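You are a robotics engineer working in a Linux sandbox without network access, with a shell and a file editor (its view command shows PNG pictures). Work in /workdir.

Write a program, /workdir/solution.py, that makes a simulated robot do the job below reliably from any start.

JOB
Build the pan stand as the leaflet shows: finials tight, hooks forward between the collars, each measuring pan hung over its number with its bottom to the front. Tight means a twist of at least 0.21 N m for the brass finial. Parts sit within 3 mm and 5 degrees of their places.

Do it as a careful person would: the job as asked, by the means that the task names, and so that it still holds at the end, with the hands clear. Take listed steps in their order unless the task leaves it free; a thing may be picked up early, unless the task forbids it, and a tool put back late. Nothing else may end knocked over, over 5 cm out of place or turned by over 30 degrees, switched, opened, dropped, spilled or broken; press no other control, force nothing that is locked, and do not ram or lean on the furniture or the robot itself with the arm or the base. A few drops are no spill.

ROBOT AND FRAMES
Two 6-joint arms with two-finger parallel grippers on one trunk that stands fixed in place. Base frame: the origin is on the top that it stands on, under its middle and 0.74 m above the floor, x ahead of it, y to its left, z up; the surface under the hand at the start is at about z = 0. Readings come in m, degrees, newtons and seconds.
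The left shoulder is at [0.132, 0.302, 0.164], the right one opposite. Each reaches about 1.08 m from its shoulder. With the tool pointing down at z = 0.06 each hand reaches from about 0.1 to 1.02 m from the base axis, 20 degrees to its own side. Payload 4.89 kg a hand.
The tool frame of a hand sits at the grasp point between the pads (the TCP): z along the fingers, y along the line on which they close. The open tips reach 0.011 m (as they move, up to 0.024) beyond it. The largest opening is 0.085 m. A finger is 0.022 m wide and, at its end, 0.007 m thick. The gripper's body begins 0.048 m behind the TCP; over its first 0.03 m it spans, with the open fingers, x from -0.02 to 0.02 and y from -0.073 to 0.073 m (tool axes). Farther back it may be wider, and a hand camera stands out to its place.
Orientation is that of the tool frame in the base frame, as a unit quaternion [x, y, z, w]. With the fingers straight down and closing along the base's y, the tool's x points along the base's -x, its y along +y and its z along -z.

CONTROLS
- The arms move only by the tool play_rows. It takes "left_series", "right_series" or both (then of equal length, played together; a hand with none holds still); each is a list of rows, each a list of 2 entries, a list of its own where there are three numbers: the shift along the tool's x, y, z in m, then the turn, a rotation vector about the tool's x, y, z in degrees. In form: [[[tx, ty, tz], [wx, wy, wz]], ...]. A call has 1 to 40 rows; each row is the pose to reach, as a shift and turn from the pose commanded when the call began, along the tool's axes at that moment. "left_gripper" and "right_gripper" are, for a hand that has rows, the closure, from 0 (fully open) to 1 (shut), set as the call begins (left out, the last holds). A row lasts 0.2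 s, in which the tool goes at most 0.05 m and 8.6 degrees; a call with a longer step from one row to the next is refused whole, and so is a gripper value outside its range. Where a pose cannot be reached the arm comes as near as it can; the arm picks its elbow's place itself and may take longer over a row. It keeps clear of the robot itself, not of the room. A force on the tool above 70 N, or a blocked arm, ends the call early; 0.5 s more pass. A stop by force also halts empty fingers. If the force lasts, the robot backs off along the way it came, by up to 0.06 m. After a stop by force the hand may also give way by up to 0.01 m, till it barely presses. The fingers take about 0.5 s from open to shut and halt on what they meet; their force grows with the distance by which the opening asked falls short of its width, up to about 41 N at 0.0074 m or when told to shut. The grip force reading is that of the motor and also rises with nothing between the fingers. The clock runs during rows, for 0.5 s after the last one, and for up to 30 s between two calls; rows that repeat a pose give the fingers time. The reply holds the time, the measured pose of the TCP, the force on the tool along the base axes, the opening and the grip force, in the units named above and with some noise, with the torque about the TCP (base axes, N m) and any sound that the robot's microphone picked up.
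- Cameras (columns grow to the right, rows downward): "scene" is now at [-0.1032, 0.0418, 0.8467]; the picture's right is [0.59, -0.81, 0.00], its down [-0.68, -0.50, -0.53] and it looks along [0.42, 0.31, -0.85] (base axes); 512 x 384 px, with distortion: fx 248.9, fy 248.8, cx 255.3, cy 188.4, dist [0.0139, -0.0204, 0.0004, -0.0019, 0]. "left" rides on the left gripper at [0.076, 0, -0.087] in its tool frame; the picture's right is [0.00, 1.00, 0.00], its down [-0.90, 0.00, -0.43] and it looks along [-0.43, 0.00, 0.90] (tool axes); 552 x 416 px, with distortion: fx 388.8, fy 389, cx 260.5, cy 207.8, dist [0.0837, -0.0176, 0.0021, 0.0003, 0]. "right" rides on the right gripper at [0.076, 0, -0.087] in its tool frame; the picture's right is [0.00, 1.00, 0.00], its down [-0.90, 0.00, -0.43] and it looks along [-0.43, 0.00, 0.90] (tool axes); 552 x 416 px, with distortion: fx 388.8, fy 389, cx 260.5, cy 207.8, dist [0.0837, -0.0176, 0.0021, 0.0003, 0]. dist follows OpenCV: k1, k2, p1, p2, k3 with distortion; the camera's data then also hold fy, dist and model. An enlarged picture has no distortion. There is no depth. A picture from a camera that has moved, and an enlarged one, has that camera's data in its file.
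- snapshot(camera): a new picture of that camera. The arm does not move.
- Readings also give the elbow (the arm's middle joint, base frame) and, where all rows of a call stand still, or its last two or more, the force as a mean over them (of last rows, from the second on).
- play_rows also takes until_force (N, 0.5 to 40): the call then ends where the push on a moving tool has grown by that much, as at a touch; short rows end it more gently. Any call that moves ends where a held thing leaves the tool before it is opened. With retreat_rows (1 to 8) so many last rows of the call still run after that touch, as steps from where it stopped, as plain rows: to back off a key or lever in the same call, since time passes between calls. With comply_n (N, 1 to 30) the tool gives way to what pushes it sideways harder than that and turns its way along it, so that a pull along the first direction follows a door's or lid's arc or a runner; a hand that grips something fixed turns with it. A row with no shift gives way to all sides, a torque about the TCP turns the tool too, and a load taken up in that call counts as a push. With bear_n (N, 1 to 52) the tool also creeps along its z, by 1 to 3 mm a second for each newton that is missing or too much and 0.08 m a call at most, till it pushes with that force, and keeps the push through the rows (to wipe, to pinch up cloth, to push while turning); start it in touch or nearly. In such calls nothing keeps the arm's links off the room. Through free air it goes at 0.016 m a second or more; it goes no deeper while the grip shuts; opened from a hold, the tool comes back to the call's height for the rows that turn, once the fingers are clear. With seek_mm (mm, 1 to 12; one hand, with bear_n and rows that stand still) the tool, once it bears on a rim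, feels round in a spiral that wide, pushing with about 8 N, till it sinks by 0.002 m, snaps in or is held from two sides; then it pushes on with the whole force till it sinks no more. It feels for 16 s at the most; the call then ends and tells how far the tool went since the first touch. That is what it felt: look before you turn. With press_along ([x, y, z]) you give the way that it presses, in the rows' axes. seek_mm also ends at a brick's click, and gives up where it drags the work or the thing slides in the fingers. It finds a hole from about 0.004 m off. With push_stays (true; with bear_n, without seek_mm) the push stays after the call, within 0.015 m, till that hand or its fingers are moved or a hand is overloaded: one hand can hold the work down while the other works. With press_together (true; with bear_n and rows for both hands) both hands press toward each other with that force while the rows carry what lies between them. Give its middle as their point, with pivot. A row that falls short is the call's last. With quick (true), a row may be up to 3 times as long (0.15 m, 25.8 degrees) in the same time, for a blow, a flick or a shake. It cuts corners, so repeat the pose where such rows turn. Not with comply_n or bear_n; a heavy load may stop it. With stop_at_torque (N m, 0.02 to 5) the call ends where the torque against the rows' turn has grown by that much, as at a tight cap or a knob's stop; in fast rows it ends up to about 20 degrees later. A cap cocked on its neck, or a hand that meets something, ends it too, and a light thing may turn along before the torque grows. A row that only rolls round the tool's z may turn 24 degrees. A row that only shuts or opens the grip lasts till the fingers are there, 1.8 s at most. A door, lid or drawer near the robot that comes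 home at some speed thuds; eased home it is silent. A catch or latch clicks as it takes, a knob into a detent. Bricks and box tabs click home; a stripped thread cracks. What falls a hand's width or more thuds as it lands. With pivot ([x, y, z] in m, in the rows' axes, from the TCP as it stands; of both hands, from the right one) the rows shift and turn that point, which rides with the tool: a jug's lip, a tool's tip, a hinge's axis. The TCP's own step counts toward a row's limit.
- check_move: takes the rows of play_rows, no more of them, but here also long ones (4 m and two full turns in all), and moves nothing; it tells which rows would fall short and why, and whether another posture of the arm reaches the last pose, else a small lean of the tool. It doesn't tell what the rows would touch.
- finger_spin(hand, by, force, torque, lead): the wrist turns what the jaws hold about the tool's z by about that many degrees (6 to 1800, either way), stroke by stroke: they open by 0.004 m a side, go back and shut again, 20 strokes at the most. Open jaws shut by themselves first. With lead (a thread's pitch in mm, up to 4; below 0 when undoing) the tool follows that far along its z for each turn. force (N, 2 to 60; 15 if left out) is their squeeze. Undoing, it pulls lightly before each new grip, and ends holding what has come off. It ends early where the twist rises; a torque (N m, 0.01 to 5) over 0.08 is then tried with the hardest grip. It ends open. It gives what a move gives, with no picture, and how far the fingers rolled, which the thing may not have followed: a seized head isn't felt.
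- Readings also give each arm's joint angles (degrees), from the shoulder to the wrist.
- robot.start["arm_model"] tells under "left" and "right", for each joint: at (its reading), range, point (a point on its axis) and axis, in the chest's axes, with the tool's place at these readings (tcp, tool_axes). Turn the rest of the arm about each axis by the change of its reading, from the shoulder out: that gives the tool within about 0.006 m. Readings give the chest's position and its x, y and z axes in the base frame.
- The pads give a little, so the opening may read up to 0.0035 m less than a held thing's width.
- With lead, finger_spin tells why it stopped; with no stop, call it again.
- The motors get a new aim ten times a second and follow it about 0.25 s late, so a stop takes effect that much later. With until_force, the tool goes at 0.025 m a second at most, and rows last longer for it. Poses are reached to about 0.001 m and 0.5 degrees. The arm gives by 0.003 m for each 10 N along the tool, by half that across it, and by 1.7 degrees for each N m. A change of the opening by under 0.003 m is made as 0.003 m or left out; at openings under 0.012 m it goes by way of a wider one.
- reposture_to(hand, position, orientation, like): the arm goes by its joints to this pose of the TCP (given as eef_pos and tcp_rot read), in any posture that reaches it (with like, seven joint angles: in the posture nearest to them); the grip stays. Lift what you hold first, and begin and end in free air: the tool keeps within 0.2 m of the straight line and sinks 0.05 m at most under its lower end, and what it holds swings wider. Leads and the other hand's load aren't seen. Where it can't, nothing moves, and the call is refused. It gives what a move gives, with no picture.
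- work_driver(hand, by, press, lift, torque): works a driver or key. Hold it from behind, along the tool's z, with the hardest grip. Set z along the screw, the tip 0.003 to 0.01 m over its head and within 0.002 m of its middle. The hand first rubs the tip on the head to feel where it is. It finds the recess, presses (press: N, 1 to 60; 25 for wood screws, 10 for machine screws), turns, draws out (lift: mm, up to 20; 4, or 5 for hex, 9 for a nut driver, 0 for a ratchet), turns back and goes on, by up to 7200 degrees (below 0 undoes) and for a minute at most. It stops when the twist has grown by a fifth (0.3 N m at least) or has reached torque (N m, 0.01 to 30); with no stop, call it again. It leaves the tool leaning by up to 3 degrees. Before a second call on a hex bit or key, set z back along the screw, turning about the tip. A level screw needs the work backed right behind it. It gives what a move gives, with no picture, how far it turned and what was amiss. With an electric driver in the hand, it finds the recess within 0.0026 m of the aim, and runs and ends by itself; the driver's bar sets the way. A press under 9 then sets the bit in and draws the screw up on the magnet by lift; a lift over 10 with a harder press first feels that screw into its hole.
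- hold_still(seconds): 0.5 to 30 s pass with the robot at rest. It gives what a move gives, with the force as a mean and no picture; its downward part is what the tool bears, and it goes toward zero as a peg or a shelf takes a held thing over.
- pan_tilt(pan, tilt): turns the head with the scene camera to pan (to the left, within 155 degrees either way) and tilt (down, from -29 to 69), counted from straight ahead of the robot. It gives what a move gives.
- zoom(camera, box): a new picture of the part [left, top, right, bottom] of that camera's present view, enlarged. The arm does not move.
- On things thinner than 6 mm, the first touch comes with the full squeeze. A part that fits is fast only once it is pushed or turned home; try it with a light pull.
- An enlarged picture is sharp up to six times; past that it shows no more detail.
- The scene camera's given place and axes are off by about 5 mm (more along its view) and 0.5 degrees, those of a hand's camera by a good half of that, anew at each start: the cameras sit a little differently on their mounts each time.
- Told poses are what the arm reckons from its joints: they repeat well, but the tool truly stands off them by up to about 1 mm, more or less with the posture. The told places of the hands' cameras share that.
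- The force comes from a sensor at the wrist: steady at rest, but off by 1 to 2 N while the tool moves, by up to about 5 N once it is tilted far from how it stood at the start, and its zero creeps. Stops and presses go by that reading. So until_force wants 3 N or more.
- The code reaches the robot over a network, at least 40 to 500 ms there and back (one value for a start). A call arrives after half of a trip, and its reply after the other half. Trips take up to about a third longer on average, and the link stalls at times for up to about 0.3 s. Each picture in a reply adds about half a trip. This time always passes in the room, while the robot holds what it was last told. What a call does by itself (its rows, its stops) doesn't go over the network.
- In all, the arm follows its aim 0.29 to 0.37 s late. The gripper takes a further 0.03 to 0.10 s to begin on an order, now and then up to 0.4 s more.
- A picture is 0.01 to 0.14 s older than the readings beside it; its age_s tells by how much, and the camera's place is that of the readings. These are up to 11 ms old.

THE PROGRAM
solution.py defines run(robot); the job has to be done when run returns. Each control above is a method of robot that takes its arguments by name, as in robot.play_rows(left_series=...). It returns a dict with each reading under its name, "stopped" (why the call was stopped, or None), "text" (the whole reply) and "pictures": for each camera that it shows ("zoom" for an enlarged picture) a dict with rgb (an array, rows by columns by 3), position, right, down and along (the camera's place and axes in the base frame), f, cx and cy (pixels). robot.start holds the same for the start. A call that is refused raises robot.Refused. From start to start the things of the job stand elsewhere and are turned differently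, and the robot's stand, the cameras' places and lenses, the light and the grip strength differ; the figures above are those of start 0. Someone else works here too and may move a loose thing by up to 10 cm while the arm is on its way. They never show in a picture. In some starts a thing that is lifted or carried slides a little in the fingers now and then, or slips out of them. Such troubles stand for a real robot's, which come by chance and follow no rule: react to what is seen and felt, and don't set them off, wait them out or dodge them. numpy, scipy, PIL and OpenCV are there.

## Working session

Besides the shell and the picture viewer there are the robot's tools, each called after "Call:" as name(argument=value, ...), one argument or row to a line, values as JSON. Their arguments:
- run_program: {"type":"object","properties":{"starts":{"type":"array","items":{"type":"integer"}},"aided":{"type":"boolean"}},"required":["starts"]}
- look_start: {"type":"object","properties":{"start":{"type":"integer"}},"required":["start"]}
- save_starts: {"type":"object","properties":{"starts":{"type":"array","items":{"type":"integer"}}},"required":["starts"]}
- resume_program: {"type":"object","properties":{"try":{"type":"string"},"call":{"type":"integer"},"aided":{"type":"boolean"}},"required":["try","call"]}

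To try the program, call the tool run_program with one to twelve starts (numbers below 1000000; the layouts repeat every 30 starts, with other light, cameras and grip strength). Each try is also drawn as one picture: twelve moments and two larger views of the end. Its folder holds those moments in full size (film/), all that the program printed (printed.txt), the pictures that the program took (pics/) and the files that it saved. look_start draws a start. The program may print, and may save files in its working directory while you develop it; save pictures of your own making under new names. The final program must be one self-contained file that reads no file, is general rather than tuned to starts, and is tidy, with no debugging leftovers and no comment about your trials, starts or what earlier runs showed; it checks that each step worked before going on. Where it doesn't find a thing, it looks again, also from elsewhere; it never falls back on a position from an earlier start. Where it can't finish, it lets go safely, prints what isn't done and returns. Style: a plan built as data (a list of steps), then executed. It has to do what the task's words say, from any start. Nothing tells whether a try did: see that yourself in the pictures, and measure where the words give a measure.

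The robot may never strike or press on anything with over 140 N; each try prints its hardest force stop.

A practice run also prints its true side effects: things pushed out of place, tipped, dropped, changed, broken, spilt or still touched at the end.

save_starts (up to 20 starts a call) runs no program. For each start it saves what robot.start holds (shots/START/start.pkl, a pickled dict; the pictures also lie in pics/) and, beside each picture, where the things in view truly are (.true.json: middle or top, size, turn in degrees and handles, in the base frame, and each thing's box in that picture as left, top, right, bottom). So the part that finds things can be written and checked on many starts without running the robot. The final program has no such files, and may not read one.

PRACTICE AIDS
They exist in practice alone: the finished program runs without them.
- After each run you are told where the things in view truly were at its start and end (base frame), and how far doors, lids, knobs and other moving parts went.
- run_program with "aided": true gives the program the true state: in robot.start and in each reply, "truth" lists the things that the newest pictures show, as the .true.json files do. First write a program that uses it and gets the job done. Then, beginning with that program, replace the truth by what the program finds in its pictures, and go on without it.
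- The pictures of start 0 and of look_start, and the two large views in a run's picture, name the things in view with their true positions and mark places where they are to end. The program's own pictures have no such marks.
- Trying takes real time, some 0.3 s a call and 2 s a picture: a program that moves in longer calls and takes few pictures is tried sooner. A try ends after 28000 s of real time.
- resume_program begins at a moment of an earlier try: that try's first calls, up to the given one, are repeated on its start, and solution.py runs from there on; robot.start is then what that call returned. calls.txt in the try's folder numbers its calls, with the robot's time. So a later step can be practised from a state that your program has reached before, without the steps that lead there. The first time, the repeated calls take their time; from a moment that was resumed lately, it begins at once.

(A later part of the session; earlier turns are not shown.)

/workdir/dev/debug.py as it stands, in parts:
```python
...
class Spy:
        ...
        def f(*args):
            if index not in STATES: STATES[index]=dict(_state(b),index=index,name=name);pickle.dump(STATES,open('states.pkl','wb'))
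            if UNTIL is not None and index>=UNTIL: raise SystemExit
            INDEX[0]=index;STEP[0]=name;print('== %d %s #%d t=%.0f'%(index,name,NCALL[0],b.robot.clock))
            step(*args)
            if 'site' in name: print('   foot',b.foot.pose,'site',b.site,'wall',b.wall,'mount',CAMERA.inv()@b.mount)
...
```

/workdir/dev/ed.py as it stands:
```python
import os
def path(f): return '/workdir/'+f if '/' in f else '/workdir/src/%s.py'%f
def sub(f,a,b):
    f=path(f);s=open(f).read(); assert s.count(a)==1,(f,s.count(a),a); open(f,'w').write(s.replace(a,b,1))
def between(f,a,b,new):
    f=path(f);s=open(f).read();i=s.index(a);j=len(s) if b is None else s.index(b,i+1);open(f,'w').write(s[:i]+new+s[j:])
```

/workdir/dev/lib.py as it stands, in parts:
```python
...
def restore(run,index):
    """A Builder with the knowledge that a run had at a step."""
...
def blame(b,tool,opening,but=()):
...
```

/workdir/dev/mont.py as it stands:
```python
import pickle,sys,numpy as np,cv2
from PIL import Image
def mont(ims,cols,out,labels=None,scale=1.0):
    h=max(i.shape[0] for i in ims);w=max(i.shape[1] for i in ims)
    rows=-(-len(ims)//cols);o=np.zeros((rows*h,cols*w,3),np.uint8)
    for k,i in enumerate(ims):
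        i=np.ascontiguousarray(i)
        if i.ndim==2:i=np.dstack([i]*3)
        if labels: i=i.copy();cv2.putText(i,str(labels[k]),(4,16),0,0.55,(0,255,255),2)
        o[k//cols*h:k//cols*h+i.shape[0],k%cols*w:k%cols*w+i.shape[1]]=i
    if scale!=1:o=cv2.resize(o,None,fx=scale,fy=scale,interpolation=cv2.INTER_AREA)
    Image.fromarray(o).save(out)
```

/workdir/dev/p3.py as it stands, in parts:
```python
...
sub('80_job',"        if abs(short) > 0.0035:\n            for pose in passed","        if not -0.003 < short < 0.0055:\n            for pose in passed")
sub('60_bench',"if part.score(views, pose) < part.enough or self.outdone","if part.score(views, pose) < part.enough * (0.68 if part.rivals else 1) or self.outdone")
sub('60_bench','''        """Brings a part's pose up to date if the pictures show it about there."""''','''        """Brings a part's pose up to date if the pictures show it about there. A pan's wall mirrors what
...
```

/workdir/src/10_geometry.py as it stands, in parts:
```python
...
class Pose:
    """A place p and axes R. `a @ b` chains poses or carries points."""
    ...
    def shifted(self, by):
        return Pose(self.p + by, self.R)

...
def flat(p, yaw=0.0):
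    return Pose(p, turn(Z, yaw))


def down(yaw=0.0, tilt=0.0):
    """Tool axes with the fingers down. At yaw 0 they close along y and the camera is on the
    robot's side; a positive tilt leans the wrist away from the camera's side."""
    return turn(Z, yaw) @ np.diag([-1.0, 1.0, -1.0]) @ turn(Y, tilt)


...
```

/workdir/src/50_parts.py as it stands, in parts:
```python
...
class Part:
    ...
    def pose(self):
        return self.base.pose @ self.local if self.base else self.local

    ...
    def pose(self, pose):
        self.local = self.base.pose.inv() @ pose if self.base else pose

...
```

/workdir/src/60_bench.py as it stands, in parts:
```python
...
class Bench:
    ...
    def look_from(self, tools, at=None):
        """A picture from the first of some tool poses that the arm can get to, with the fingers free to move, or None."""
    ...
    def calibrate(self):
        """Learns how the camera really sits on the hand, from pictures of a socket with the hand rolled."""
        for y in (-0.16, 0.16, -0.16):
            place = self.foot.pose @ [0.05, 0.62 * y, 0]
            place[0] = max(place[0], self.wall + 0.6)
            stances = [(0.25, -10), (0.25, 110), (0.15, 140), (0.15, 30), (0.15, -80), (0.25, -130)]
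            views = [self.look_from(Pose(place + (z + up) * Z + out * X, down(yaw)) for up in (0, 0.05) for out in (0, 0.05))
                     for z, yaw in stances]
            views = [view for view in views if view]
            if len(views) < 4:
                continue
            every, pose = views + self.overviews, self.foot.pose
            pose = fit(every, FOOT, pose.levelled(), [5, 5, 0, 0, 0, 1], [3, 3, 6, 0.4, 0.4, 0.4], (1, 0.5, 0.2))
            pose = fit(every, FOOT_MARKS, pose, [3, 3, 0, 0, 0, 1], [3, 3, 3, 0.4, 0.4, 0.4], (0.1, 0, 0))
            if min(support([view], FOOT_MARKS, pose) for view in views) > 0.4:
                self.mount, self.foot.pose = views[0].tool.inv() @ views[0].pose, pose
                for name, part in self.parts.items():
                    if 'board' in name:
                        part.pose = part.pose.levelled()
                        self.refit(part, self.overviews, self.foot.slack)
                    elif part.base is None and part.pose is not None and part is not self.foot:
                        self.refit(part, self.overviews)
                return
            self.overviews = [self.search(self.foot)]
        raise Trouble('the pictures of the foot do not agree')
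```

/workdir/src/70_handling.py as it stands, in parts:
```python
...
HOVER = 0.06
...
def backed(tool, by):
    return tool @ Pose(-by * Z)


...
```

```bash
cd /workdir/dev; cat > r8.py <<'E'
from lib import *
b=restore('045_start191',3);h=b.hand
for n,p in b.parts.items(): print(n,p.pose)
print(h.kin.points)
E
python3 r8.py 2>/dev/null; ls ../runs/045_start191; head -c 1500 ../runs/045_start191/printed.txt
```

```text
foot [255.5 572.3   0. ] mm [0.99 0.   0.  ] deg
hook board [328.1 224.6  -1.7] mm [-4.94  0.15  0.15] deg
pan board [325.  908.3   1.6] mm [-2.99  0.23  0.2 ] deg
rail board [416.3 572.7   0.4] mm [-0.09  0.14  0.55] deg
rail [450.4 576.2  20.5] mm [-23.97   2.01  -2.29] deg
post 1 [232.8 283.   10.7] mm [-4.94  0.15  0.15] deg
post 2 [224.2 183.4  10.4] mm [-4.94  0.15  0.15] deg
finial 1 [417.9 166.5  12. ] mm [0. 0. 0.] deg
finial 2 [426.6 265.6  12. ] mm [0. 0. 0.] deg
hook 1 [322.1 152.7  73.1] mm [-4.94  0.15  0.15] deg
hook 2 [326.2 200.5  73.2] mm [-4.94  0.15  0.15] deg
hook 3 [330.4 248.3  73.4] mm [-4.94  0.15  0.15] deg
hook 4 [334.5 296.1  73.5] mm [-4.94  0.15  0.15] deg
25 ml pan [276.2 864.8  36.1] mm [176.08   0.     0.  ] deg
40 ml pan None
60 ml pan [280.9 966.6  44.8] mm [177.48   0.     0.  ] deg
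80 ml pan [434.7 856.2  46.5] mm [176.49   0.     0.  ] deg
[[ 0.06   0.42   0.164]
 [ 0.124  0.298  0.164]
 [-0.078  0.339  0.558]
 [ 0.268  0.522  0.568]
 [ 0.328  0.41   0.568]
 [ 0.416  0.457  0.468]]
calls.txt
film
film.png
log.pkl
notes.txt
pics
printed.txt
solution.py
states.pkl
calibrating the camera | Not done: calibrating the camera, choosing a site, clearing the site, foot, looking round, post 1, foot, looking round, post 2, looking round, rail, looking round, finial 1, finial 2, looking round, h
END clock 51 real 109 calls 13 pics 4
```

Call:
look_start(
  start=191,
)

```text
clock: 0.0
left_eef_pos: [0.4165, 0.4571, 0.3263]
left_tcp_rot: [0.0, 1.0, 0.001, 0.0]
left_wrist_force: [0.0, 0.0, 0.0]
left_torque: [0.0, 0.0, 0.0]
left_opening: 0.0852
left_grip_force: 0.2
left_joint angles: [-27.9, -22.1, 0.0, 110.6, 88.5, 90.0, -27.9]
left_elbow: [-0.078, 0.3391, 0.5581]
right_eef_pos: [0.3846, 0.0555, 0.2944]
right_tcp_rot: [0.001, 1.0, 0.001, 0.0]
right_wrist_force: [0.0, 0.0, 0.0]
right_torque: [0.0, 0.0, 0.0]
right_opening: 0.0852
right_grip_force: 0.1
right_joint angles: [42.2, 9.5, 0.0, 87.3, 96.9, 90.0, 42.2]
right_elbow: [0.1069, -0.368, 0.5829]
chest position: [0.0, -0.0, 0.1638]
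chest axes: [[1.0, -0.0002, 0.0], [0.0002, 1.0, 0.0], [0.0, 0.0, 1.0]]
head pan, tilt: [32.2, 60.8]
pictures: runs/046_start191/pics/000_scene.png, runs/046_start191/pics/000_right.png, runs/046_start191/pics/000_left.png
```

View /workdir/runs/046_start191/pics/000_scene.png

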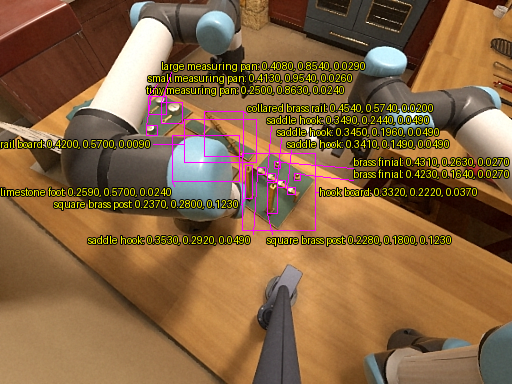

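```bash
cd /workdir; cat src/50_parts.py; cut -c1-230 runs/045_start192/notes.txt | tail -60
```

```text
# ---------------------------------------------------------------- the parts (shapes in mm, places in m)

def square(x, y, half, low, high):
    return block([x - half, y - half, low], [x + half, y + half, high])


def circle(centre, radius, axis=Z):
    return rod(centre, centre, radius, axis)


def mat(a, b):
    return [block([-a, -b, 12], [a, b, 12]), block([-a - 3, -b - 3, 0], [a + 3, b + 3, 11.9], drawn=False)]


def pan(radius, depth):
    """Origin in the middle of the bottom's outside, z out of it, x along the handle."""
    ring, face = radius + HANDLE, 3 - depth
    return [circle([0, 0, 0], radius - 0.7), rod([0, 0, -depth], [0, 0, -0.8], radius),
            block([radius - 1, -5.5, -depth + 0.1], [ring - 8, 5.5, face - 0.1]),
            rod([ring, 0, -depth], [ring, 0, face], 10.7), circle([ring, 0, face], 6.7), circle([ring, 0, -depth], 6.7)]


HANDLE = 51.9
SOCKETS = (-160, 160)
FLOOR = 0.0213
SEATS = (-108, -36, 36, 108)
WIRE = np.array([[10.5, 0, -14.7], [10.5, 0, -41.7], [21, 0, -49.6], [36.1, 0, -37.6]])
PANS = {'25 ml pan': (19.5, 24.1), '40 ml pan': (22.4, 28.7), '60 ml pan': (25.4, 32.8), '80 ml pan': (28.6, 34.5)}

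FOOT_MARKS = [block([34, -145, 22.2], [54.2, 145, 22.2])] + \
             [s for y in SOCKETS for s in (square(0, y, 14.1, 22, 47), square(0, y, 9.6, 47, 47))]
FOOT = [block([-59.7, -184.5, 0], [59.7, 184.5, 21.5])] + FOOT_MARKS
POST = [square(0, 0, 8, 0, 200), rod([0, 0, 199], [0, 0, 220.4], 3.95), circle([0, 0, 222], 3)]
BAR = [block([-6.85, -171.8, -6.85], [6.85, 171.8, 6.85])] + \
      [block([-8.75, y + d - 1.7, -8.75], [8.75, y + d + 1.7, 8.75]) for y in SEATS for d in (-10.5, 10.5)]
HOLES = [circle([0, y, z], 4.9) for y in SOCKETS for z in (-7, 7)] + [block([-7, -172, -7], [7, 172, 7], drawn=False)]
FINIAL = [rod([0, 0, 4.3], [0, 0, 14.6], 13.1), ball([0, 0, 23.7], 7.7), rod([0, 0, 0], [0, 0, 4.5], 7.5), circle([0, 0, 0], 4),
          rod([0, 0, 14], [0, 0, 19], 5, drawn=False)]
HOOK = [block([-9.4, -6.85, -2], [9.4, 6.85, 0]), block([7.4, -6.8, -22.3], [10, 6.8, -0.5]),
        block([-10, -6.8, -14.4], [-7.4, 6.8, -0.5])] + [rod(a, b, 1.1) for a, b in zip(WIRE, WIRE[1:])]
HOOK_BOARD = mat(135, 115) + [block([-7, -100, 59], [7, 100, 72.8])] + \
             [solid for s in (-1, 1) for solid in (block([-10, s * 100, 12], [10, s * 107.6, 73]), square(-100, s * 50, 14, 12, 36))]
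PAN_BOARD = mat(165, 110)
RAIL_BOARD = mat(30, 185) + [block([-25, y - 5, 12], [25, y + 5, 18]) for y in (-72, 72)]


class Part:
    """A thing on the table: its shape, how it is told from others, how it can lie, and where it is.

    levels, yaws and cell set the grid on which it is sought as it lies at first, slack how far a fit may move it.
    likes are the turns that leave it as it is. pinches are pairs of points (mm) that the pads can press.
    lies are the ways to set it down, the most useful first, each with the lean from which it settles into it."""

    def __init__(self, name, shape, telling=None, enough=0.4, levels=(0,), yaws=range(-40, 41, 2), cell=0.004,
                 slack=(8, 8, 1, 0.3, 0.3, 3), likes=(np.eye(3),), pinches=(), lies=()):
        self.name, self.shape, self.telling, self.enough = name, shape, telling, enough
        self.levels, self.yaws, self.cell, self.slack = levels, list(yaws), cell, slack
        self.likes, self.pinches, self.lies = np.array(likes), np.array(pinches) / 1000, list(lies)
        self.skin = np.vstack([solid.edges(np.array([50, 0.3, 0]), 0.004) for solid in shape])[:, :3]
        self.top, self.middle = self.skin[:, 2].max(), (self.skin.min(0) + self.skin.max(0)) / 2
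        self.size = np.linalg.norm(self.skin - self.middle, axis=1).max()
        self.base = self.local = self.origin = None
        self.rivals, self.likely, self.tries = [], [], 0

    @property
    def pose(self):
        return self.base.pose @ self.local if self.base else self.local

    @pose.setter
    def pose(self, pose):
        self.local = self.base.pose.inv() @ pose if self.base else pose

    def rest(self, base, local):
        """Lets the part ride on another one (or on none) at a pose in that one's frame."""
        self.base, self.local = base, local

    def lose(self):
        self.rest(None, None)

    def solids(self, pose=None):
        return [solid.placed(pose or self.pose) for solid in self.shape if solid.half.min() > 0]

    def score(self, views, pose):
        whole = support(views, self.shape, pose)
        return whole if self.telling is None else min(whole, support(views, self.telling, pose))

    def unshifted(self, views, pose):
        """The best of a pose and, for the rail, those at which its collars are mistaken for one another."""
        if self.shape is not BAR:
            return pose
        return max((pose @ Pose(y / 1000 * Y) for y in (0, 21, -21, 51, -51, 72, -72, 93, -93)), key=lambda pose: self.score(views, pose))

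    def sights(self):
        """Directions from which the part looks different, some 14 degrees apart."""
        z, a = np.linspace(1, -1, 1500), 2.4 * np.arange(1500)
        kept = np.zeros((0, 3))
        for way in np.c_[np.sqrt(1 - z * z) * np.cos(a), np.sqrt(1 - z * z) * np.sin(a), z]:
            if not np.any(self.likes @ way @ kept.T > 0.97):
                kept = np.vstack([kept, way])
        return kept


def across(middle, way, width):
    return [np.add(middle, side * width / 2 * np.asarray(way)) for side in (-1, 1)]


def kit():
    """All the things of the job, by name."""
    quarters, outward = range(0, 360, 90), turn(Y, 90)
    parts = [Part('foot', FOOT, slack=(8, 8, 0, 0, 0, 3)), Part('hook board', HOOK_BOARD, enough=0.35),
             Part('pan board', PAN_BOARD, enough=0.6), Part('rail board', RAIL_BOARD)]
    parts += [Part('rail', BAR, enough=0.3, levels=(0.009, 0.027), yaws=np.arange(-90, 90, 1.5), cell=0.002,
                   slack=(8, 8, 8, 3, 3, 3), likes=[turn(Y, a) @ turn(X, b) for a in quarters for b in (0, 180)],
                   pinches=[across([0, y, 0], way, 14) for y in (0, -65, 65) for way in (X, Z)], lies=[(np.eye(3), 10)])]
    parts += [Part('post %d' % k, POST, enough=0.35, levels=(0.012,), yaws=range(-45, 45, 6), cell=0.001,
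                   slack=(2, 2, 0, 1.5, 1.5, 3), likes=[turn(Z, a) for a in quarters],
                   pinches=[across([0, 0, z], way, 16) for z in (104, 135, 75) for way in (Y, X)],
                   lies=[(outward.T, 10)]) for k in (1, 2)]
    parts += [Part('finial %d' % k, FINIAL, enough=0.42, levels=(0.012, 0), yaws=[0], cell=0.002,
                   slack=(5, 5, 0, 0, 0, 0), likes=[turn(Z, a) for a in range(0, 360, 3)],
                   pinches=[across([0, 0, 11], turn(Z, a) @ Y, 27.5) for a in (0, 30, -30, 60, -60, 90)]
                   + [across([0, 0, 15.7], Z, 31.4), across([0, 0, 26], Y, 15.4)],
                   lies=[(np.eye(3), 14), (turn(Y, 120) @ turn(Z, 180), 30)]) for k in (1, 2)]
    parts += [Part('hook %d' % k, HOOK, enough=0.25, levels=(0.075,), yaws=range(-20, 21, 4), cell=0.001,
                   slack=(2, 4, 0, 0.3, 1, 2),
                   pinches=[across([0, 0, -6], X, 20), across([0, 0, -7], Y, 14), [[-10, 0, -14.4], [10, 0, 0]]]
                   + [[[x, 0, 0], [22, 0, -51]] for x in (-10, 10)],
                   lies=[(outward @ turn(Z, a), 55) for a in (90, -90)]) for k in (1, 2, 3, 4)]
    pans = [Part(name, pan(radius, depth), pan(radius, depth)[:2], 0.38, (depth / 1000 + 0.012, depth / 1000),
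                 range(0, 360, 4), 0.002, (5, 5, 0, 0, 0, 4),
                 pinches=[across([0, 0, -0.4 * depth], turn(Z, a) @ Y, 2 * radius) for a in range(0, 180, 20)]
                 + [across([0, 0, -depth / 2], Z, depth), across([radius + 20, 0, 1.5 - depth], Y, 11)],
                 lies=[(turn(Z, 180), 40)] + [(outward @ turn(Z, a), 15) for a in (80, -80, 115, -115)] + [(turn(Z, 90) @ turn(X, 180), 30)])
            for name, (radius, depth) in PANS.items()]
    for part in pans:
        part.rivals = [other for other in pans if other is not part]
    return {part.name: part for part in parts + pans}
== 27 80 ml pan #628 t=1606
   refit foot [215, 216, 217, 218, 219, 220] 0.54  [ 0.  -0.3  0. ] mm [0.13 0.   0.  ] deg
   refit hook board [215, 216, 217, 218, 219, 220] 0.59  [0.6 0.3 0.2] mm [-0.11  0.02  0.03] deg
   refit pan board [215, 216, 217, 218, 219, 220] 0.75  [-0.2  0.5  0.3] mm [-0.04 -0.03  0.07] deg
   refit rail board [215, 216, 217, 218, 219, 220] 0.77  [ 0.4 -0.   0.4] mm [ 0.11  0.05 -0.07] deg
   change [ 0.3421 -0.1141  0.013 ] 82.3
   change [0.4    0.6818 0.0256] 15.1
   change [0.5185 0.2633 0.0184] 0.2
   change [0.4229 0.468  0.0177] 0.2
   changes 215 
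   study 80 ml pan [ 342. -114.   13.] [221, 222, 223] 0.58 [343.9 -93.2  33.7] mm [-83.37  -0.61   0.92] deg up [0.01 0.02 1.  ] mid [ 348. -124.   16.] 
   refit rail [224, 225] 0.46  [ 0.3 -0.2  0. ] mm [0.04 0.   0.  ] deg
   refit hook 1 [224, 225] 0.41  [ 0.1 -0.1  0.2] mm [-0.57 -0.82 -0.78] deg
   seen [  0.2 108.2   9.1] mm [-0.55  4.62 -1.59] deg
   refit 80 ml pan [226] 0.54  [-0.  1.  0.] mm [-0.5  0.   0. ] deg
   refit 80 ml pan [227] 0.47  [ 0.  -0.4  0. ] mm [0.16 0.   0.  ] deg
   refit 80 ml pan [226, 227] 0.51  [-0.  0.  0.] mm [0.02 0.   0.  ] deg
   width 0.058
   #662 play_rows | stopped in row 8 (left hand): the held thing left the tool; the commanded pose is now the measured one
   inspect 227 [] [0. 0. 0.] mm [0. 0. 0.] deg
80 ml pan: what was held has slipped out of the fingers
   SLIP 80 ml pan hand [452.8 -95.1  77.5] mm [-113.82   12.16  179.84] deg part [453.8 -92.8  85.2] mm [-83.79   0.22  -0.05] deg from [344.8 -93.3  34. ] mm [-83.69   0.     0.  ] deg
== 27 80 ml pan #663 t=1718
   refit foot [228, 229, 230, 231, 232, 233] 0.54  [-0.  -0.5  0. ] mm [0.18 0.   0.  ] deg
   refit hook board [228, 229, 230, 231, 232, 233] 0.61  [0.3 0.2 0.1] mm [-0.14  0.07  0.06] deg
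   refit pan board [228, 229, 230, 231, 232, 233] 0.76  [-0.1  0.1  0.6] mm [-0.06 -0.07 -0.16] deg
   refit rail board [228, 229, 230, 231, 232, 233] 0.77  [ 0.4 -0.2  0.1] mm [ 0.16  0.08 -0.08] deg
   change [ 0.4122 -0.1156  0.013 ] 76.3
   change [0.1382 0.6346 0.013 ] 0.2
   change [0.4096 0.3478 0.0148] 0.4
   change [0.4069 0.6547 0.0147] 0.2
   changes 228 
   study 80 ml pan [ 412. -116.   13.] [234, 235, 236] 0.57 [409.4 -95.1  33.8] mm [-85.07  -0.42   0.39] deg up [0.01 0.01 1.  ] mid [ 412. -126.   16.] 
   refit rail [237, 238] 0.47  [-1.  -0.1  0. ] mm [-0.4  0.   0. ] deg
   refit hook 1 [237, 238] 0.39  [-0.1 -0.1  0.3] mm [ 0.67 -3.    0.81] deg
   seen [  0.2 108.2   9.4] mm [ 0.2   1.65 -0.71] deg
   refit 80 ml pan [239] 0.54  [0.1 0.8 0. ] mm [-0.08  0.    0.  ] deg
   refit 80 ml pan [240] 0.49  [ 0.1 -0.   0. ] mm [-0.01  0.    0.  ] deg
   refit 80 ml pan [239, 240] 0.51  [-0.  0.  0.] mm [0.01 0.   0.  ] deg
   width 0.0572
   #705 play_rows | stopped in row 18 (left hand): the held thing left the tool; the commanded pose is now the measured one
   inspect 240 [] [0. 0. 0.] mm [0. 0. 0.] deg
80 ml pan: what was held has slipped out of the fingers
   SLIP 80 ml pan hand [507.3 621.4  78.3] mm [ 117.08  -40.16 -116.99] deg part [515.2 619.7  78.1] mm [-153.23  -76.78  -26.13] deg from [410.3 -95.3  34. ] mm [-85.15   0.     0.  ] deg
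   #706 play_rows | heard: thud
== 27 80 ml pan #706 t=1820
   refit foot [241, 242, 243, 244, 245, 246] 0.54  [ 0.3 -0.2  0. ] mm [0.12 0.   0.  ] deg
   refit hook board [241, 242, 243, 244, 245, 246] 0.61  [ 0.5  0.2 -0.1] mm [-0.04  0.04 -0.06] deg
   refit pan board [241, 242, 243, 244, 245, 246] 0.75  [0.1 0.2 1. ] mm [-0.11 -0.15 -0.23] deg
   refit rail board [241, 242, 243, 244, 245, 246] 0.78  [0.7 0.2 0.2] mm [0.08 0.07 0.04] deg
   change [0.4352 0.4667 0.0168] 0.3
   change [0.4026 0.9603 0.0188] 0.2
   change [0.3062 0.7105 0.0248] 0.2
   change [0.5443 0.858  0.0212] 0.2
   changes 241 
   study 80 ml pan [ 412. -126.   16.] [247, 248, 249] 0.09 [406.1 -92.   33.5] mm [-84.38  -0.14  -0.3 ] deg up [ 0.   -0.01  1.  ] mid [ 409. -123.   16.] 
   study 80 ml pan [359. 641. 133.] [250, 251, 252] 0.20 [351.5 651.8 200.8] mm [133.78  84.18 -48.19] deg up [-0.99 -0.08  0.07] mid [367. 655. 168.] 
   spot 80 ml pan [241, 242, 243, 244, 245, 246] [0.14 0.08 0.08] FAILED
80 ml pan: the 80 ml pan is not to be found
Not done: 80 ml pan
```

```bash
cd /workdir; grep -n "^== \|SLIP\|move \|^[a-z0-9]" runs/045_start192/notes.txt | cut -c1-260 | tail -32; grep -n "" runs/045_start192/printed.txt | tail -5 | cut -c1-600
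```

```text
61:== 13 rail #170 t=317
76:== 14 looking round #209 t=376
77:== 15 finial 1 #225 t=397
92:== 16 finial 2 #255 t=594
94:   move left finial 2 [492.  224.5  12. ] mm [0. 0. 0.] deg tool [494.4 225.9  37.8] mm [-150.  -11.  180.] deg to [483.6 135.   11.9] mm [0. 0. 0.] deg tool [486.  136.5  37.7] mm [-150.  -11.  180.] deg 0.027500000000000024 [483.6 135.   11.9] mm [0. 0. 0
110:== 17 looking round #299 t=828
111:== 18 hook 1 #313 t=846
121:== 19 hook 2 #336 t=883
131:== 20 hook 3 #361 t=929
141:== 21 hook 4 #384 t=973
151:== 22 finding the pans #407 t=1016
152:== 23 looking round #407 t=1016
153:== 24 25 ml pan #421 t=1037
165:== 25 40 ml pan #448 t=1090
177:== 26 60 ml pan #474 t=1137
189:== 27 80 ml pan #500 t=1184
193:   move left 80 ml pan [487.4 794.3  46.5] mm [-179.26    0.      0.  ] deg tool [487.4 794.3  43.8] mm [   0.74   -0.   -180.  ] deg to [465.5 843.7  46.4] mm [180.   0.   0.] deg tool [465.5 843.7  43.7] mm [   0.   -0. -180.] deg 0.05719999999999998 [46
202:80 ml pan: what was held has slipped out of the fingers
203:   SLIP 80 ml pan hand [449.9 724.4  91. ] mm [ 151.41  -27.57 -142.21] deg part [457.4 725.2  94. ] mm [179.08 -52.17  16.21] deg from [465.2 844.2  46.4] mm [179.84   0.     0.  ] deg
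204:== 27 80 ml pan #529 t=1251
218:   move left 80 ml pan [410.2 677.8  14.6] mm [ 107.62   -9.31 -149.65] deg tool [413.4 743.7  64.6] mm [ 148.49   45.24 -134.92] deg to [392.   24.   44.8] mm [-90. -40.  -0.] deg tool [392.  -58.2  54.4] mm [  90.    -74.25 -180.  ] deg 0.011000000000000
221:80 ml pan: the 80 ml pan is not where it was
222:== 27 80 ml pan #575 t=1386
238:80 ml pan: the 80 ml pan is not to be found
239:== 27 80 ml pan #628 t=1606
259:80 ml pan: what was held has slipped out of the fingers
260:   SLIP 80 ml pan hand [452.8 -95.1  77.5] mm [-113.82   12.16  179.84] deg part [453.8 -92.8  85.2] mm [-83.79   0.22  -0.05] deg from [344.8 -93.3  34. ] mm [-83.69   0.     0.  ] deg
261:== 27 80 ml pan #663 t=1718
281:80 ml pan: what was held has slipped out of the fingers
282:   SLIP 80 ml pan hand [507.3 621.4  78.3] mm [ 117.08  -40.16 -116.99] deg part [515.2 619.7  78.1] mm [-153.23  -76.78  -26.13] deg from [410.3 -95.3  34. ] mm [-85.15   0.     0.  ] deg
284:== 27 80 ml pan #706 t=1820
297:80 ml pan: the 80 ml pan is not to be found
1:80 ml pan | Not done: 80 ml pan
2:END clock 1930 real 1601 calls 734 pics 253
```

View /workdir/runs/045_start192/film.png

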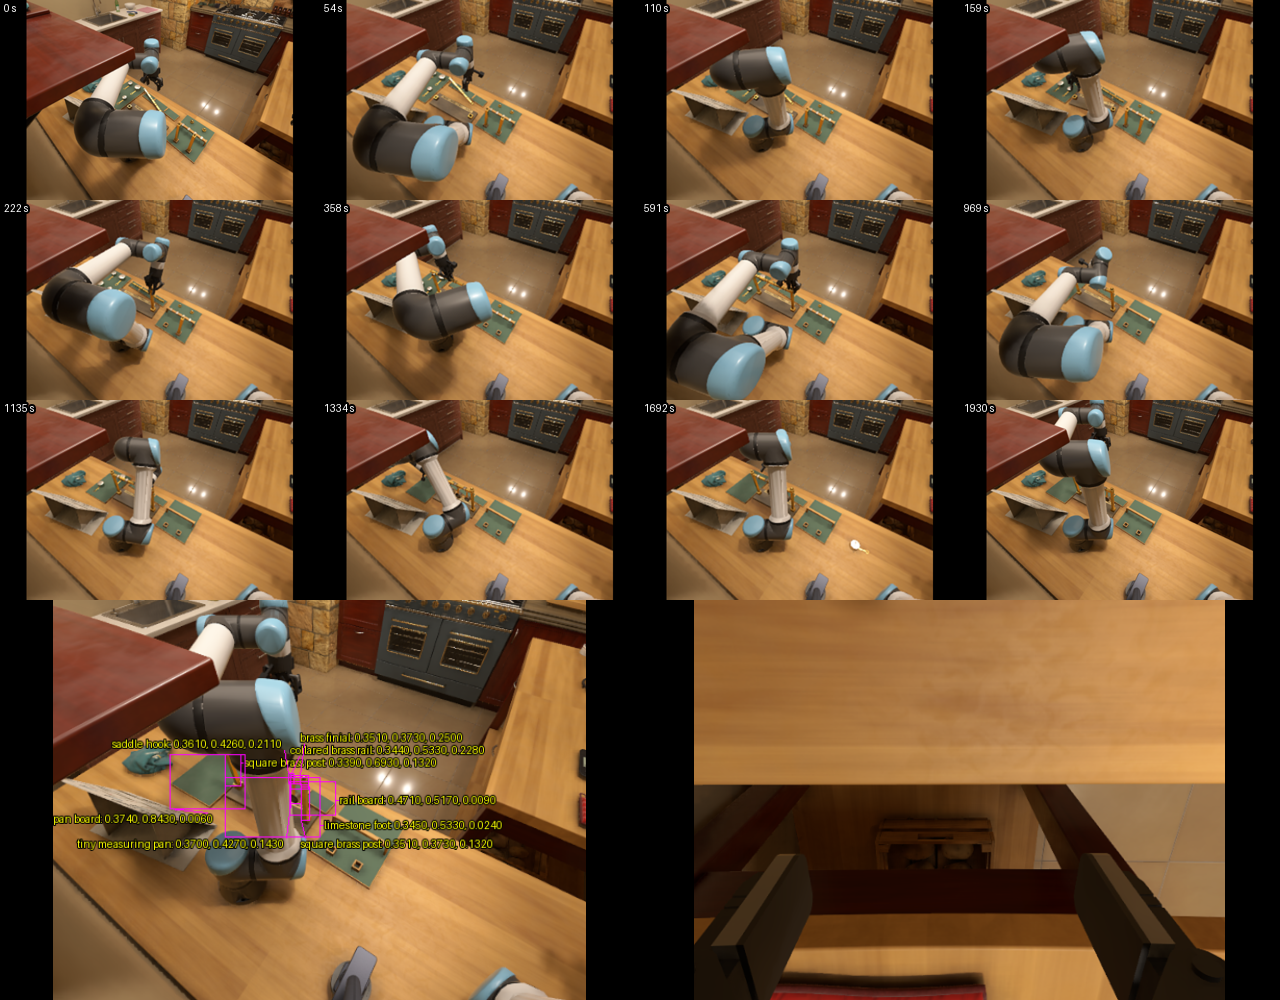

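```bash
cd /workdir/dev; cp -r ../src src_bak9; cat > e6.py <<'E'
from ed import *
sub('60_bench',"""            views = [self.look_from(Pose(place + (z + up) * Z + out * X, down(yaw)) for up in (0, 0.05) for out in (0, 0.05))
                     for z, yaw in stances]
""","""            shifts = [(x, aside, up) for x, aside in ((0, 0), (0.05, 0), (0.05, -0.04), (0.09, -0.06)) for up in (0, 0.05)]
            views = [self.look_from(Pose(place + z * Z + shift, down(yaw)) for shift in shifts) for z, yaw in stances]
""")
E
python3 e6.py; grep -n "^== 1[56]" -A14 ../runs/045_start194/notes.txt | cut -c1-200 | tail -50; cat show.py
```

```text
82:== 15 finial 1 #234 t=444
83-   refit post 1 [90, 91] 0.77  [-0.2  0.   0. ] mm [ 0.16  0.08 -0.06] deg
84-   refit finial 1 [92] 0.76  [0.3 0.5 0. ] mm [0. 0. 0.] deg
85-   refit finial 1 [93] 0.65  [ 0.  -0.4  0. ] mm [0. 0. 0.] deg
86-   refit finial 1 [92, 93] 0.68  [0.  0.1 0. ] mm [0. 0. 0.] deg
87-   inspect 97 [0.68 0.68 0.67 0.68] [-0.5 -0.   0.2] mm [0.  0.1 0.1] deg
88-   #254 play_rows | stopped in row 5 (left hand): touch
89-   short 0.0006110914116723432 [ 0.3 -0.2  1.4]
90-   #255 finger_spin | fingers rolled: 1050.0 strokes: 7
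91-   spun [0.0001 0.0008 0.003 ] [0.  0.5 0.2]
92-   #257 finger_spin | fingers rolled: 900.0 strokes: 6
93-   spun [ 0.0009  0.0006 -0.0006] [-0.1  0.4  0. ]
94-   #259 finger_spin | fingers rolled: 228.0 strokes: 4 stopped: the twist at the wrist rose to the torque asked for
95-   spun [ 0.0002  0.     -0.0018] [-0.4 -0.2  0.2]
96-   refit finial 1 [98] 0.71  [ 0.5 -0.2 -1.4] mm [0. 0. 0.] deg
97:== 16 finial 2 #262 t=642
98-   refit post 2 [99, 100] 0.14 FAILED [-0.  0.  0.] mm [ 0.62 -0.79 -1.3 ] deg
99-finial 2: the post 2 is not in its socket
100:== 16 finial 2 #265 t=646
101-   refit post 2 [101, 102] 0.13 FAILED [-0. -0.  0.] mm [ 0.57 -0.75 -1.28] deg
102-finial 2: the post 2 is not in its socket
103:== 16 finial 2 #268 t=648
104-   refit post 2 [103, 104] 0.70  [0. 0. 0.] mm [-0.14 -0.92 -0.01] deg
105-   move left finial 2 [486.2 180.6  12. ] mm [0. 0. 0.] deg tool [489.2 180.6  59.3] mm [180.   0. 180.] deg to [486.   90.7  11.9] mm [0. 0. 0.] deg tool [489.   90.7  59.2] mm [180.   0. 180.] d
106-   study finial 2 [486. 181.  28.] [106, 107, 108] 0.12 [526.2 202.4  31.9] mm [-72.19  52.06 108.23] deg up [-0.79  0.58 -0.19] mid [511. 202.  29.] 
107-   refit foot [109, 110, 111, 112, 113, 114] 0.68  [-0.3  0.2  0. ] mm [-0.02  0.    0.  ] deg
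108-   refit hook board [109, 110, 111, 112, 113, 114] 0.65  [-0.2  0.3 -0.3] mm [0.1  0.08 0.01] deg
109-   refit pan board [109, 110, 111, 112, 113, 114] 0.87  [0.4 0.4 0.3] mm [ 0.01 -0.09  0.01] deg
110-   refit rail board [109, 110, 111, 112, 113, 114] 0.86  [-0.3  0.5 -1.1] mm [-0.03  0.06 -0.12] deg
111-   refit 25 ml pan [109, 110, 111, 112, 113, 114] 0.62  [-0.5 -0.5  0. ] mm [-0.1  0.   0. ] deg
112-   refit 40 ml pan [109, 110, 111, 112, 113, 114] 0.74  [-0.7 -0.2  0. ] mm [-0.12  0.    0.  ] deg
113-   refit 60 ml pan [109, 110, 111, 112, 113, 114] 0.71  [-0.2 -0.4  0. ] mm [-0.02  0.    0.  ] deg
114-   refit 80 ml pan [109, 110, 111, 112, 113, 114] 0.70  [-0.4 -0.2  0. ] mm [-0.14  0.    0.  ] deg
115-   change [0.4815 0.1024 0.0249] 47.9
116-   change [0.2512 0.7781 0.0249] 5.7
117-   change [0.1652 1.0688 0.013 ] 2.9
from lib import *
# usage: show.py start n n n...  (r suffix: raw; f: film frame)
L=load(rundir(sys.argv[1]));ims=[];lab=[]
for a in sys.argv[2:]:
    n=int(a.rstrip('r'));e=L[n];v=logview(e);im=v.rgb
    if not a.endswith('r'):
        for sh,p0,p1,scr in e['fits'][-2:]:
            v.screens=unplain(scr);v.rgb=im;im=overlay(v,[(unplain(sh),Pose(*p1))])
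    ims.append(im);lab.append('%s %s'%(a,e['step']))
mont(ims,min(3,len(ims)),'/workdir/pics/a.png',lab)
```

```bash
cd /workdir/dev; python3 show.py 045_start194 99 100 101 102 103 104 2>/dev/null; sed -n 118,135p ../runs/045_start194/notes.txt | cut -c1-220
```

```text
   change [0.126  0.6031 0.013 ] 3.0
   changes 109 
   study finial 2 [481. 102.  25.] [115, 116, 117] 0.84 [484.6  95.6  11.3] mm [ 0.   -0.27  0.38] deg up [0.   0.01 1.  ] mid [485.  96.  27.] 
   refit finial 2 [118] 0.79  [ 0.1 -0.1  0. ] mm [0. 0. 0.] deg
   refit finial 2 [119] 0.68  [-0.2 -0.   0. ] mm [0. 0. 0.] deg
   refit finial 2 [118, 119] 0.74  [0.1 0.  0. ] mm [0. 0. 0.] deg
   inspect 123 [0.7  0.69 0.69 0.7 ] [0.  0.3 0.7] mm [0.   0.17 0.14] deg
   #324 play_rows | stopped in row 5 (left hand): touch
   short 0.0009526878393073812 [0.5 0.2 0.2]
   #325 finger_spin | fingers rolled: 1000.0 strokes: 7
   spun [-0.0027 -0.0001  0.0026] [-0.4  0.3 -0.1]
   #327 finger_spin | fingers rolled: 900.0 strokes: 6
   spun [-0.0019 -0.0009  0.0004] [ 0.3  0.3 -0.4]
   #329 finger_spin | fingers rolled: 279.0 strokes: 4 stopped: the twist at the wrist rose to the torque asked for
   spun [ 0.0006  0.0003 -0.0002] [-0.4 -0.1 -0.1]
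   refit finial 2 [124] 0.73  [ 3.8  0.5 -0.6] mm [0. 0. 0.] deg
== 17 looking round #332 t=923
== 18 hook 1 #346 t=942
```

View /workdir/pics/a.png

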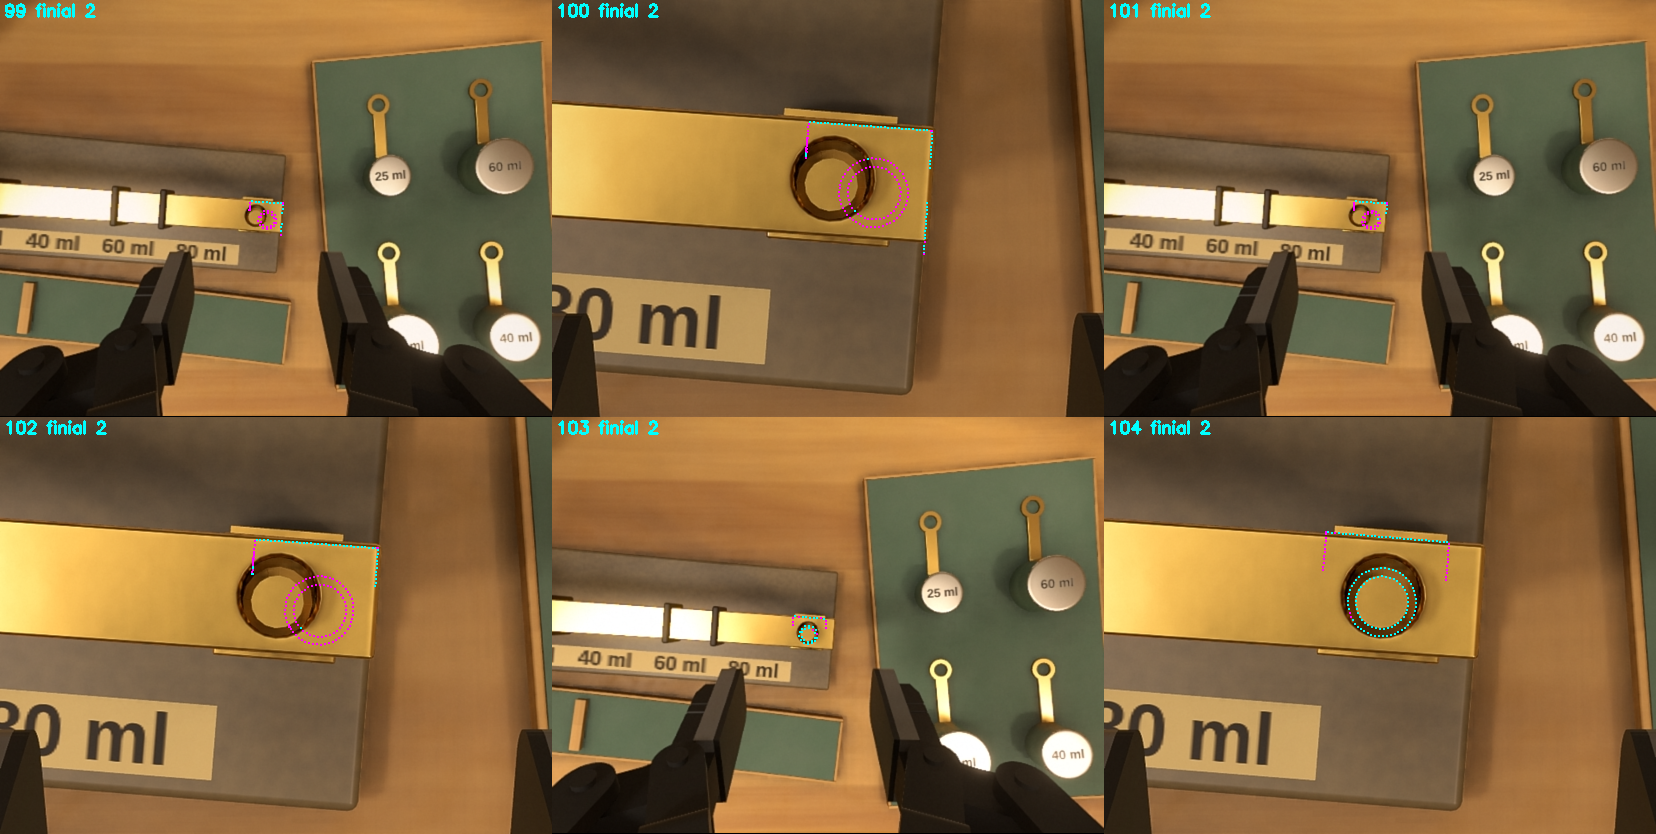

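```bash
cd /workdir; sed -n '/^def fit/,/^class Scanner/p' src/40_vision.py; sed -n 268,284p runs/045_start194/calls.txt | cut -c1-200; grep -n "move \|^== 16\|study\|^fin" runs/045_start185/notes.txt | cut -c1-250 | head -30
```

```text
def fit(views, shape, guess, slack, mount_slack=None, spreads=(1, 0.3, 0, 0), frame=None):
    """The pose near a guess at which a shape's edges lie on those in the pictures.

    slack says how far it may be off (mm, degrees) along and about the base's axes, or those of a frame.
    With mount_slack the cameras' poses get one shared correction too, which is left in the views."""
    pose = frame or Pose(guess.p)
    local = pose.inv() @ guess
    shape = [solid.placed(local) for solid in shape]
    slack = np.r_[slack, np.zeros(6) if mount_slack is None else mount_slack]
    ways, cameras = np.diag(slack)[slack > 0], [view.pose for view in views]
    state, dice = np.zeros(len(ways)), np.random.default_rng(0)
    for spread in spreads:
        found = []
        for view, camera in zip(views, cameras):
            now = state @ ways
            rows, pixels, normals, leeway = view.edges(shape, pose.nudged(now[:6]))
            if spread:
                rows, pixels, normals, leeway = (a[::1 + len(a) * len(views) // 600] for a in (rows, pixels, normals, leeway))
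            if not len(rows):
                continue
            moved = [view.project(pose.nudged(s[:6]) @ rows[:, :3], camera.nudged(s[6:])) for s in now + 0.001 * ways]
            slope = ((moved - pixels) * normals).sum(2).T / 0.001
            reach = np.minimum(4 * leeway + 2 * spread * np.linalg.norm(slope, axis=1), 110)
            offsets, clear = view.steps(pixels, normals, reach.max())
            clearest = np.argsort(-clear * (np.abs(offsets) < reach[:, None]), axis=1)[:, :8]
            offsets, clear = (np.take_along_axis(a, clearest, 1) for a in (offsets, clear))
            found.append((slope / leeway[:, None], (offsets + (slope @ state)[:, None]) / leeway[:, None], clear))
        if not found:
            break
        starts = state + spread * dice.normal(size=(1 + int(160 * spread), len(ways)))
        starts[0] = state
        state = settle(starts, *(np.vstack(a) for a in zip(*found)),
                       (6, 4, 3, 2, 1.5, 1.2, 1, 1) if spread else (1.5, 1.2, 1, 1, 1))
        for view, camera in zip(views, cameras):
            view.pose = camera.nudged((state @ ways)[6:])
    return pose.nudged((state @ ways)[:6]) @ local


def finger_screens(tool, opening):
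    """What the fingers hide from the hand's camera."""
    y, tip = opening * 500, finger_tip(opening) * 1000
    solids = [block([-12, s * (y - 1), tip + 1], [12, s * (y + 9), tip - 45]) for s in (-1, 1)]
    solids += [block([-15, s * (y + 2), tip - 12], [15, s * (y + 15), tip - 70]) for s in (-1, 1)]
    solids += [block([-20, s * (y + 4), tip - 32], [20, s * (y + 35), tip - 70]) for s in (-1, 1)]
    return [solid.placed(tool) for solid in solids]


TURNS = 12


class Scanner:
268 648.5 s zoom
269 650.0 s play_rows
270 650.2 s snapshot
271 650.4 s zoom
272 659.4 s play_rows
273 659.6 s snapshot
274 662.3 s play_rows
275 664.7 s play_rows
276 666.2 s play_rows
277 668.0 s play_rows
278 670.5 s play_rows
279 672.6 s play_rows
280 674.8 s play_rows
281 675.0 s zoom
282 677.5 s play_rows
283 677.6 s zoom
284 681.3 s play_rows
30:   move left rail [417.3 451.    8.2] mm [-109.36  -89.75  109.65] deg tool [414.3 451.   27. ] mm [ -89.72    0.   -179.92] deg to [469.3 419.3  25. ] mm [ -0.01 -90.     0.  ] deg tool [469.3 419.4  43.8] mm [ -90.01   -0.23 -180.  ] deg 0.01400
32:   study rail [417. 451.   8.] [23, 24, 25] 0.67 [376.  404.2   7.9] mm [-179.75   -1.54   -0.01] deg up [ 0.03 -0.    1.  ] mid [376. 404.   8.] 
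33:   move left rail [376.  404.2   7.9] mm [  -0.02  -88.46 -179.73] deg tool [376.2 469.2  26.7] mm [  90.25   -0.   -178.46] deg to [469.3 419.3  25. ] mm [ -0.01 -90.     0.  ] deg tool [469.3 354.3  43.8] mm [-90.01   0.01 180.  ] deg 0.01400000
98:== 16 finial 2 #284 t=741
100:   move left finial 2 [482.1 139.   12. ] mm [0. 0. 0.] deg tool [485.1 139.   59.3] mm [180.   0. 180.] deg to [484.7  48.8  11.9] mm [0. 0. 0.] deg tool [487.7  48.8  59.2] mm [180.   0. 180.] deg 0.015400000000000025 [484.7  48.8  11.9] mm [0.
102:finial 2: what was held has slipped out of the fingers
104:== 16 finial 2 #294 t=766
118:   study finial 2 [482. 139.  28.] [108, 109, 110] 0.86 [483.5 139.1  11.3] mm [0.   0.3  0.36] deg up [-0.01  0.01  1.  ] mid [484. 139.  27.] 
120:   move left finial 2 [483.6 139.   11.3] mm [3. 0. 0.] deg tool [486.6 139.1  56.1] mm [-177.    0.  180.] deg to [484.7  48.8  11.9] mm [0. 0. 0.] deg tool [487.7  48.8  56.7] mm [-180.    0.  180.] deg 0.015400000000000011 [484.7  48.8  11.9] 
122:finial 2: what was held has slipped out of the fingers
124:== 16 finial 2 #330 t=837
138:   study finial 2 [484. 139.  27.] [120, 121, 122] 0.85 [483.5 138.9  11.4] mm [3.   0.64 0.31] deg up [-0.01  0.01  1.  ] mid [484. 139.  27.] 
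140:   move left finial 2 [483.7 138.8  11.4] mm [-0.  0.  0.] deg tool [486.7 138.8  56.1] mm [180.   0. 180.] deg to [484.7  48.8  11.9] mm [0. 0. 0.] deg tool [487.7  48.8  56.7] mm [-180.    0.  180.] deg 0.015400000000000027 [484.7  48.8  11.9] 
142:finial 2: what was held has slipped out of the fingers
144:== 16 finial 2 #364 t=906
158:   study finial 2 [484. 139.  27.] [132, 133, 134] 0.87 [484.4 139.7  11.5] mm [0.   0.21 0.84] deg up [-0.    0.01  1.  ] mid [485. 139.  27.] 
160:   move left finial 2 [484.5 139.4  11.5] mm [3. 0. 0.] deg tool [487.5 139.6  56.3] mm [-177.    0.  180.] deg to [484.7  48.8  11.9] mm [0. 0. 0.] deg tool [487.7  48.8  56.7] mm [-180.    0.  180.] deg 0.015400000000000007 [484.7  48.8  11.9] 
```

```bash
cd /workdir/dev; cat > r8.py <<'E'
from lib import *
import warnings;warnings.simplefilter('ignore')
for run in ('045_start185','045_start194','045_start192'):
    b=restore(run,16);h=b.hand;f=b.parts['finial 2'];post=b.parts['post 2']
    print(run,f.pose,b.parts['hook board'].pose,b.wall)
    tip=flat(post.pose@[0,0,0.222])
    for yaw in range(-180,180,30):
        g=Pose([0,0,0.0262],down(yaw))
        print(yaw,'| pick',blame(b,f.pose@g,0.05,[f]),'| hover',blame(b,backed(f.pose@g,HOVER),0.05),'| goal',blame(b,tip.shifted(-0.008*Z)@g,0.05,[f]))
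E
python3 r8.py
```

```text
045_start185 [482.1 139.   12. ] mm [0. 0. 0.] deg [391.7  81.2   0. ] mm [4.72 0.   0.  ] deg -0.22999999999999982
-180 | pick finial 1 2, rail 8 | hover  | goal 
-150 | pick finial 1 2, rail 8 | hover  | goal 
-120 | pick finial 1 2, rail 8 | hover  | goal unreachable
-90 | pick finial 1 2, rail 8 | hover  | goal 
-60 | pick finial 1 2, rail 8 | hover  | goal 
-30 | pick finial 1 2, rail 8 | hover  | goal 
0 | pick finial 1 2, rail 8 | hover  | goal 
30 | pick finial 1 2, rail 8 | hover  | goal 
60 | pick finial 1 2, rail 8 | hover  | goal 
90 | pick finial 1 2, rail 8 | hover  | goal 
120 | pick finial 1 2, rail 8 | hover  | goal 
150 | pick finial 1 2, rail 8 | hover  | goal 
045_start194 [486.2 180.6  12. ] mm [0. 0. 0.] deg [394.1 126.    0. ] mm [2.96 0.   0.  ] deg -0.23599999999999982
-180 | pick finial 1 2, rail 10 | hover  | goal 
-150 | pick finial 1 2, rail 10 | hover  | goal 
-120 | pick finial 1 2, rail 10 | hover  | goal unreachable
-90 | pick finial 1 2, rail 10 | hover  | goal 
-60 | pick finial 1 2, rail 10 | hover  | goal 
-30 | pick finial 1 2, rail 10 | hover  | goal 
0 | pick finial 1 2, rail 10 | hover  | goal 
30 | pick finial 1 2, rail 10 | hover  | goal 
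60 | pick finial 1 2, rail 10 | hover  | goal 
90 | pick finial 1 2, rail 10 | hover  | goal 
120 | pick finial 1 2, rail 10 | hover  | goal 
150 | pick finial 1 2, rail 10 | hover  | goal 
045_start192 [492.  224.5  12. ] mm [0. 0. 0.] deg [395.2 178.6   0. ] mm [-2.32  0.    0.  ] deg -0.22799999999999981
-180 | pick unreachable | hover unreachable | goal 
-150 | pick finial 1 -10, rail 2 | hover finial 1 28 | goal 
-120 | pick finial 1 -10, rail 2 | hover finial 1 28 | goal unreachable
-90 | pick finial 1 -10, rail 2 | hover finial 1 28 | goal 
-60 | pick finial 1 -10, rail 2 | hover finial 1 28 | goal 
-30 | pick finial 1 -10, rail 2 | hover finial 1 28 | goal 
0 | pick finial 1 -10, rail 2 | hover finial 1 28 | goal 
30 | pick finial 1 -10, rail 2 | hover finial 1 28 | goal 
60 | pick finial 1 -10, rail 2 | hover finial 1 28 | goal 
90 | pick finial 1 -10, rail 2 | hover finial 1 28 | goal 
120 | pick finial 1 -10, rail 2 | hover finial 1 28 | goal 
150 | pick finial 1 -10, rail 2 | hover finial 1 28 | goal 
```

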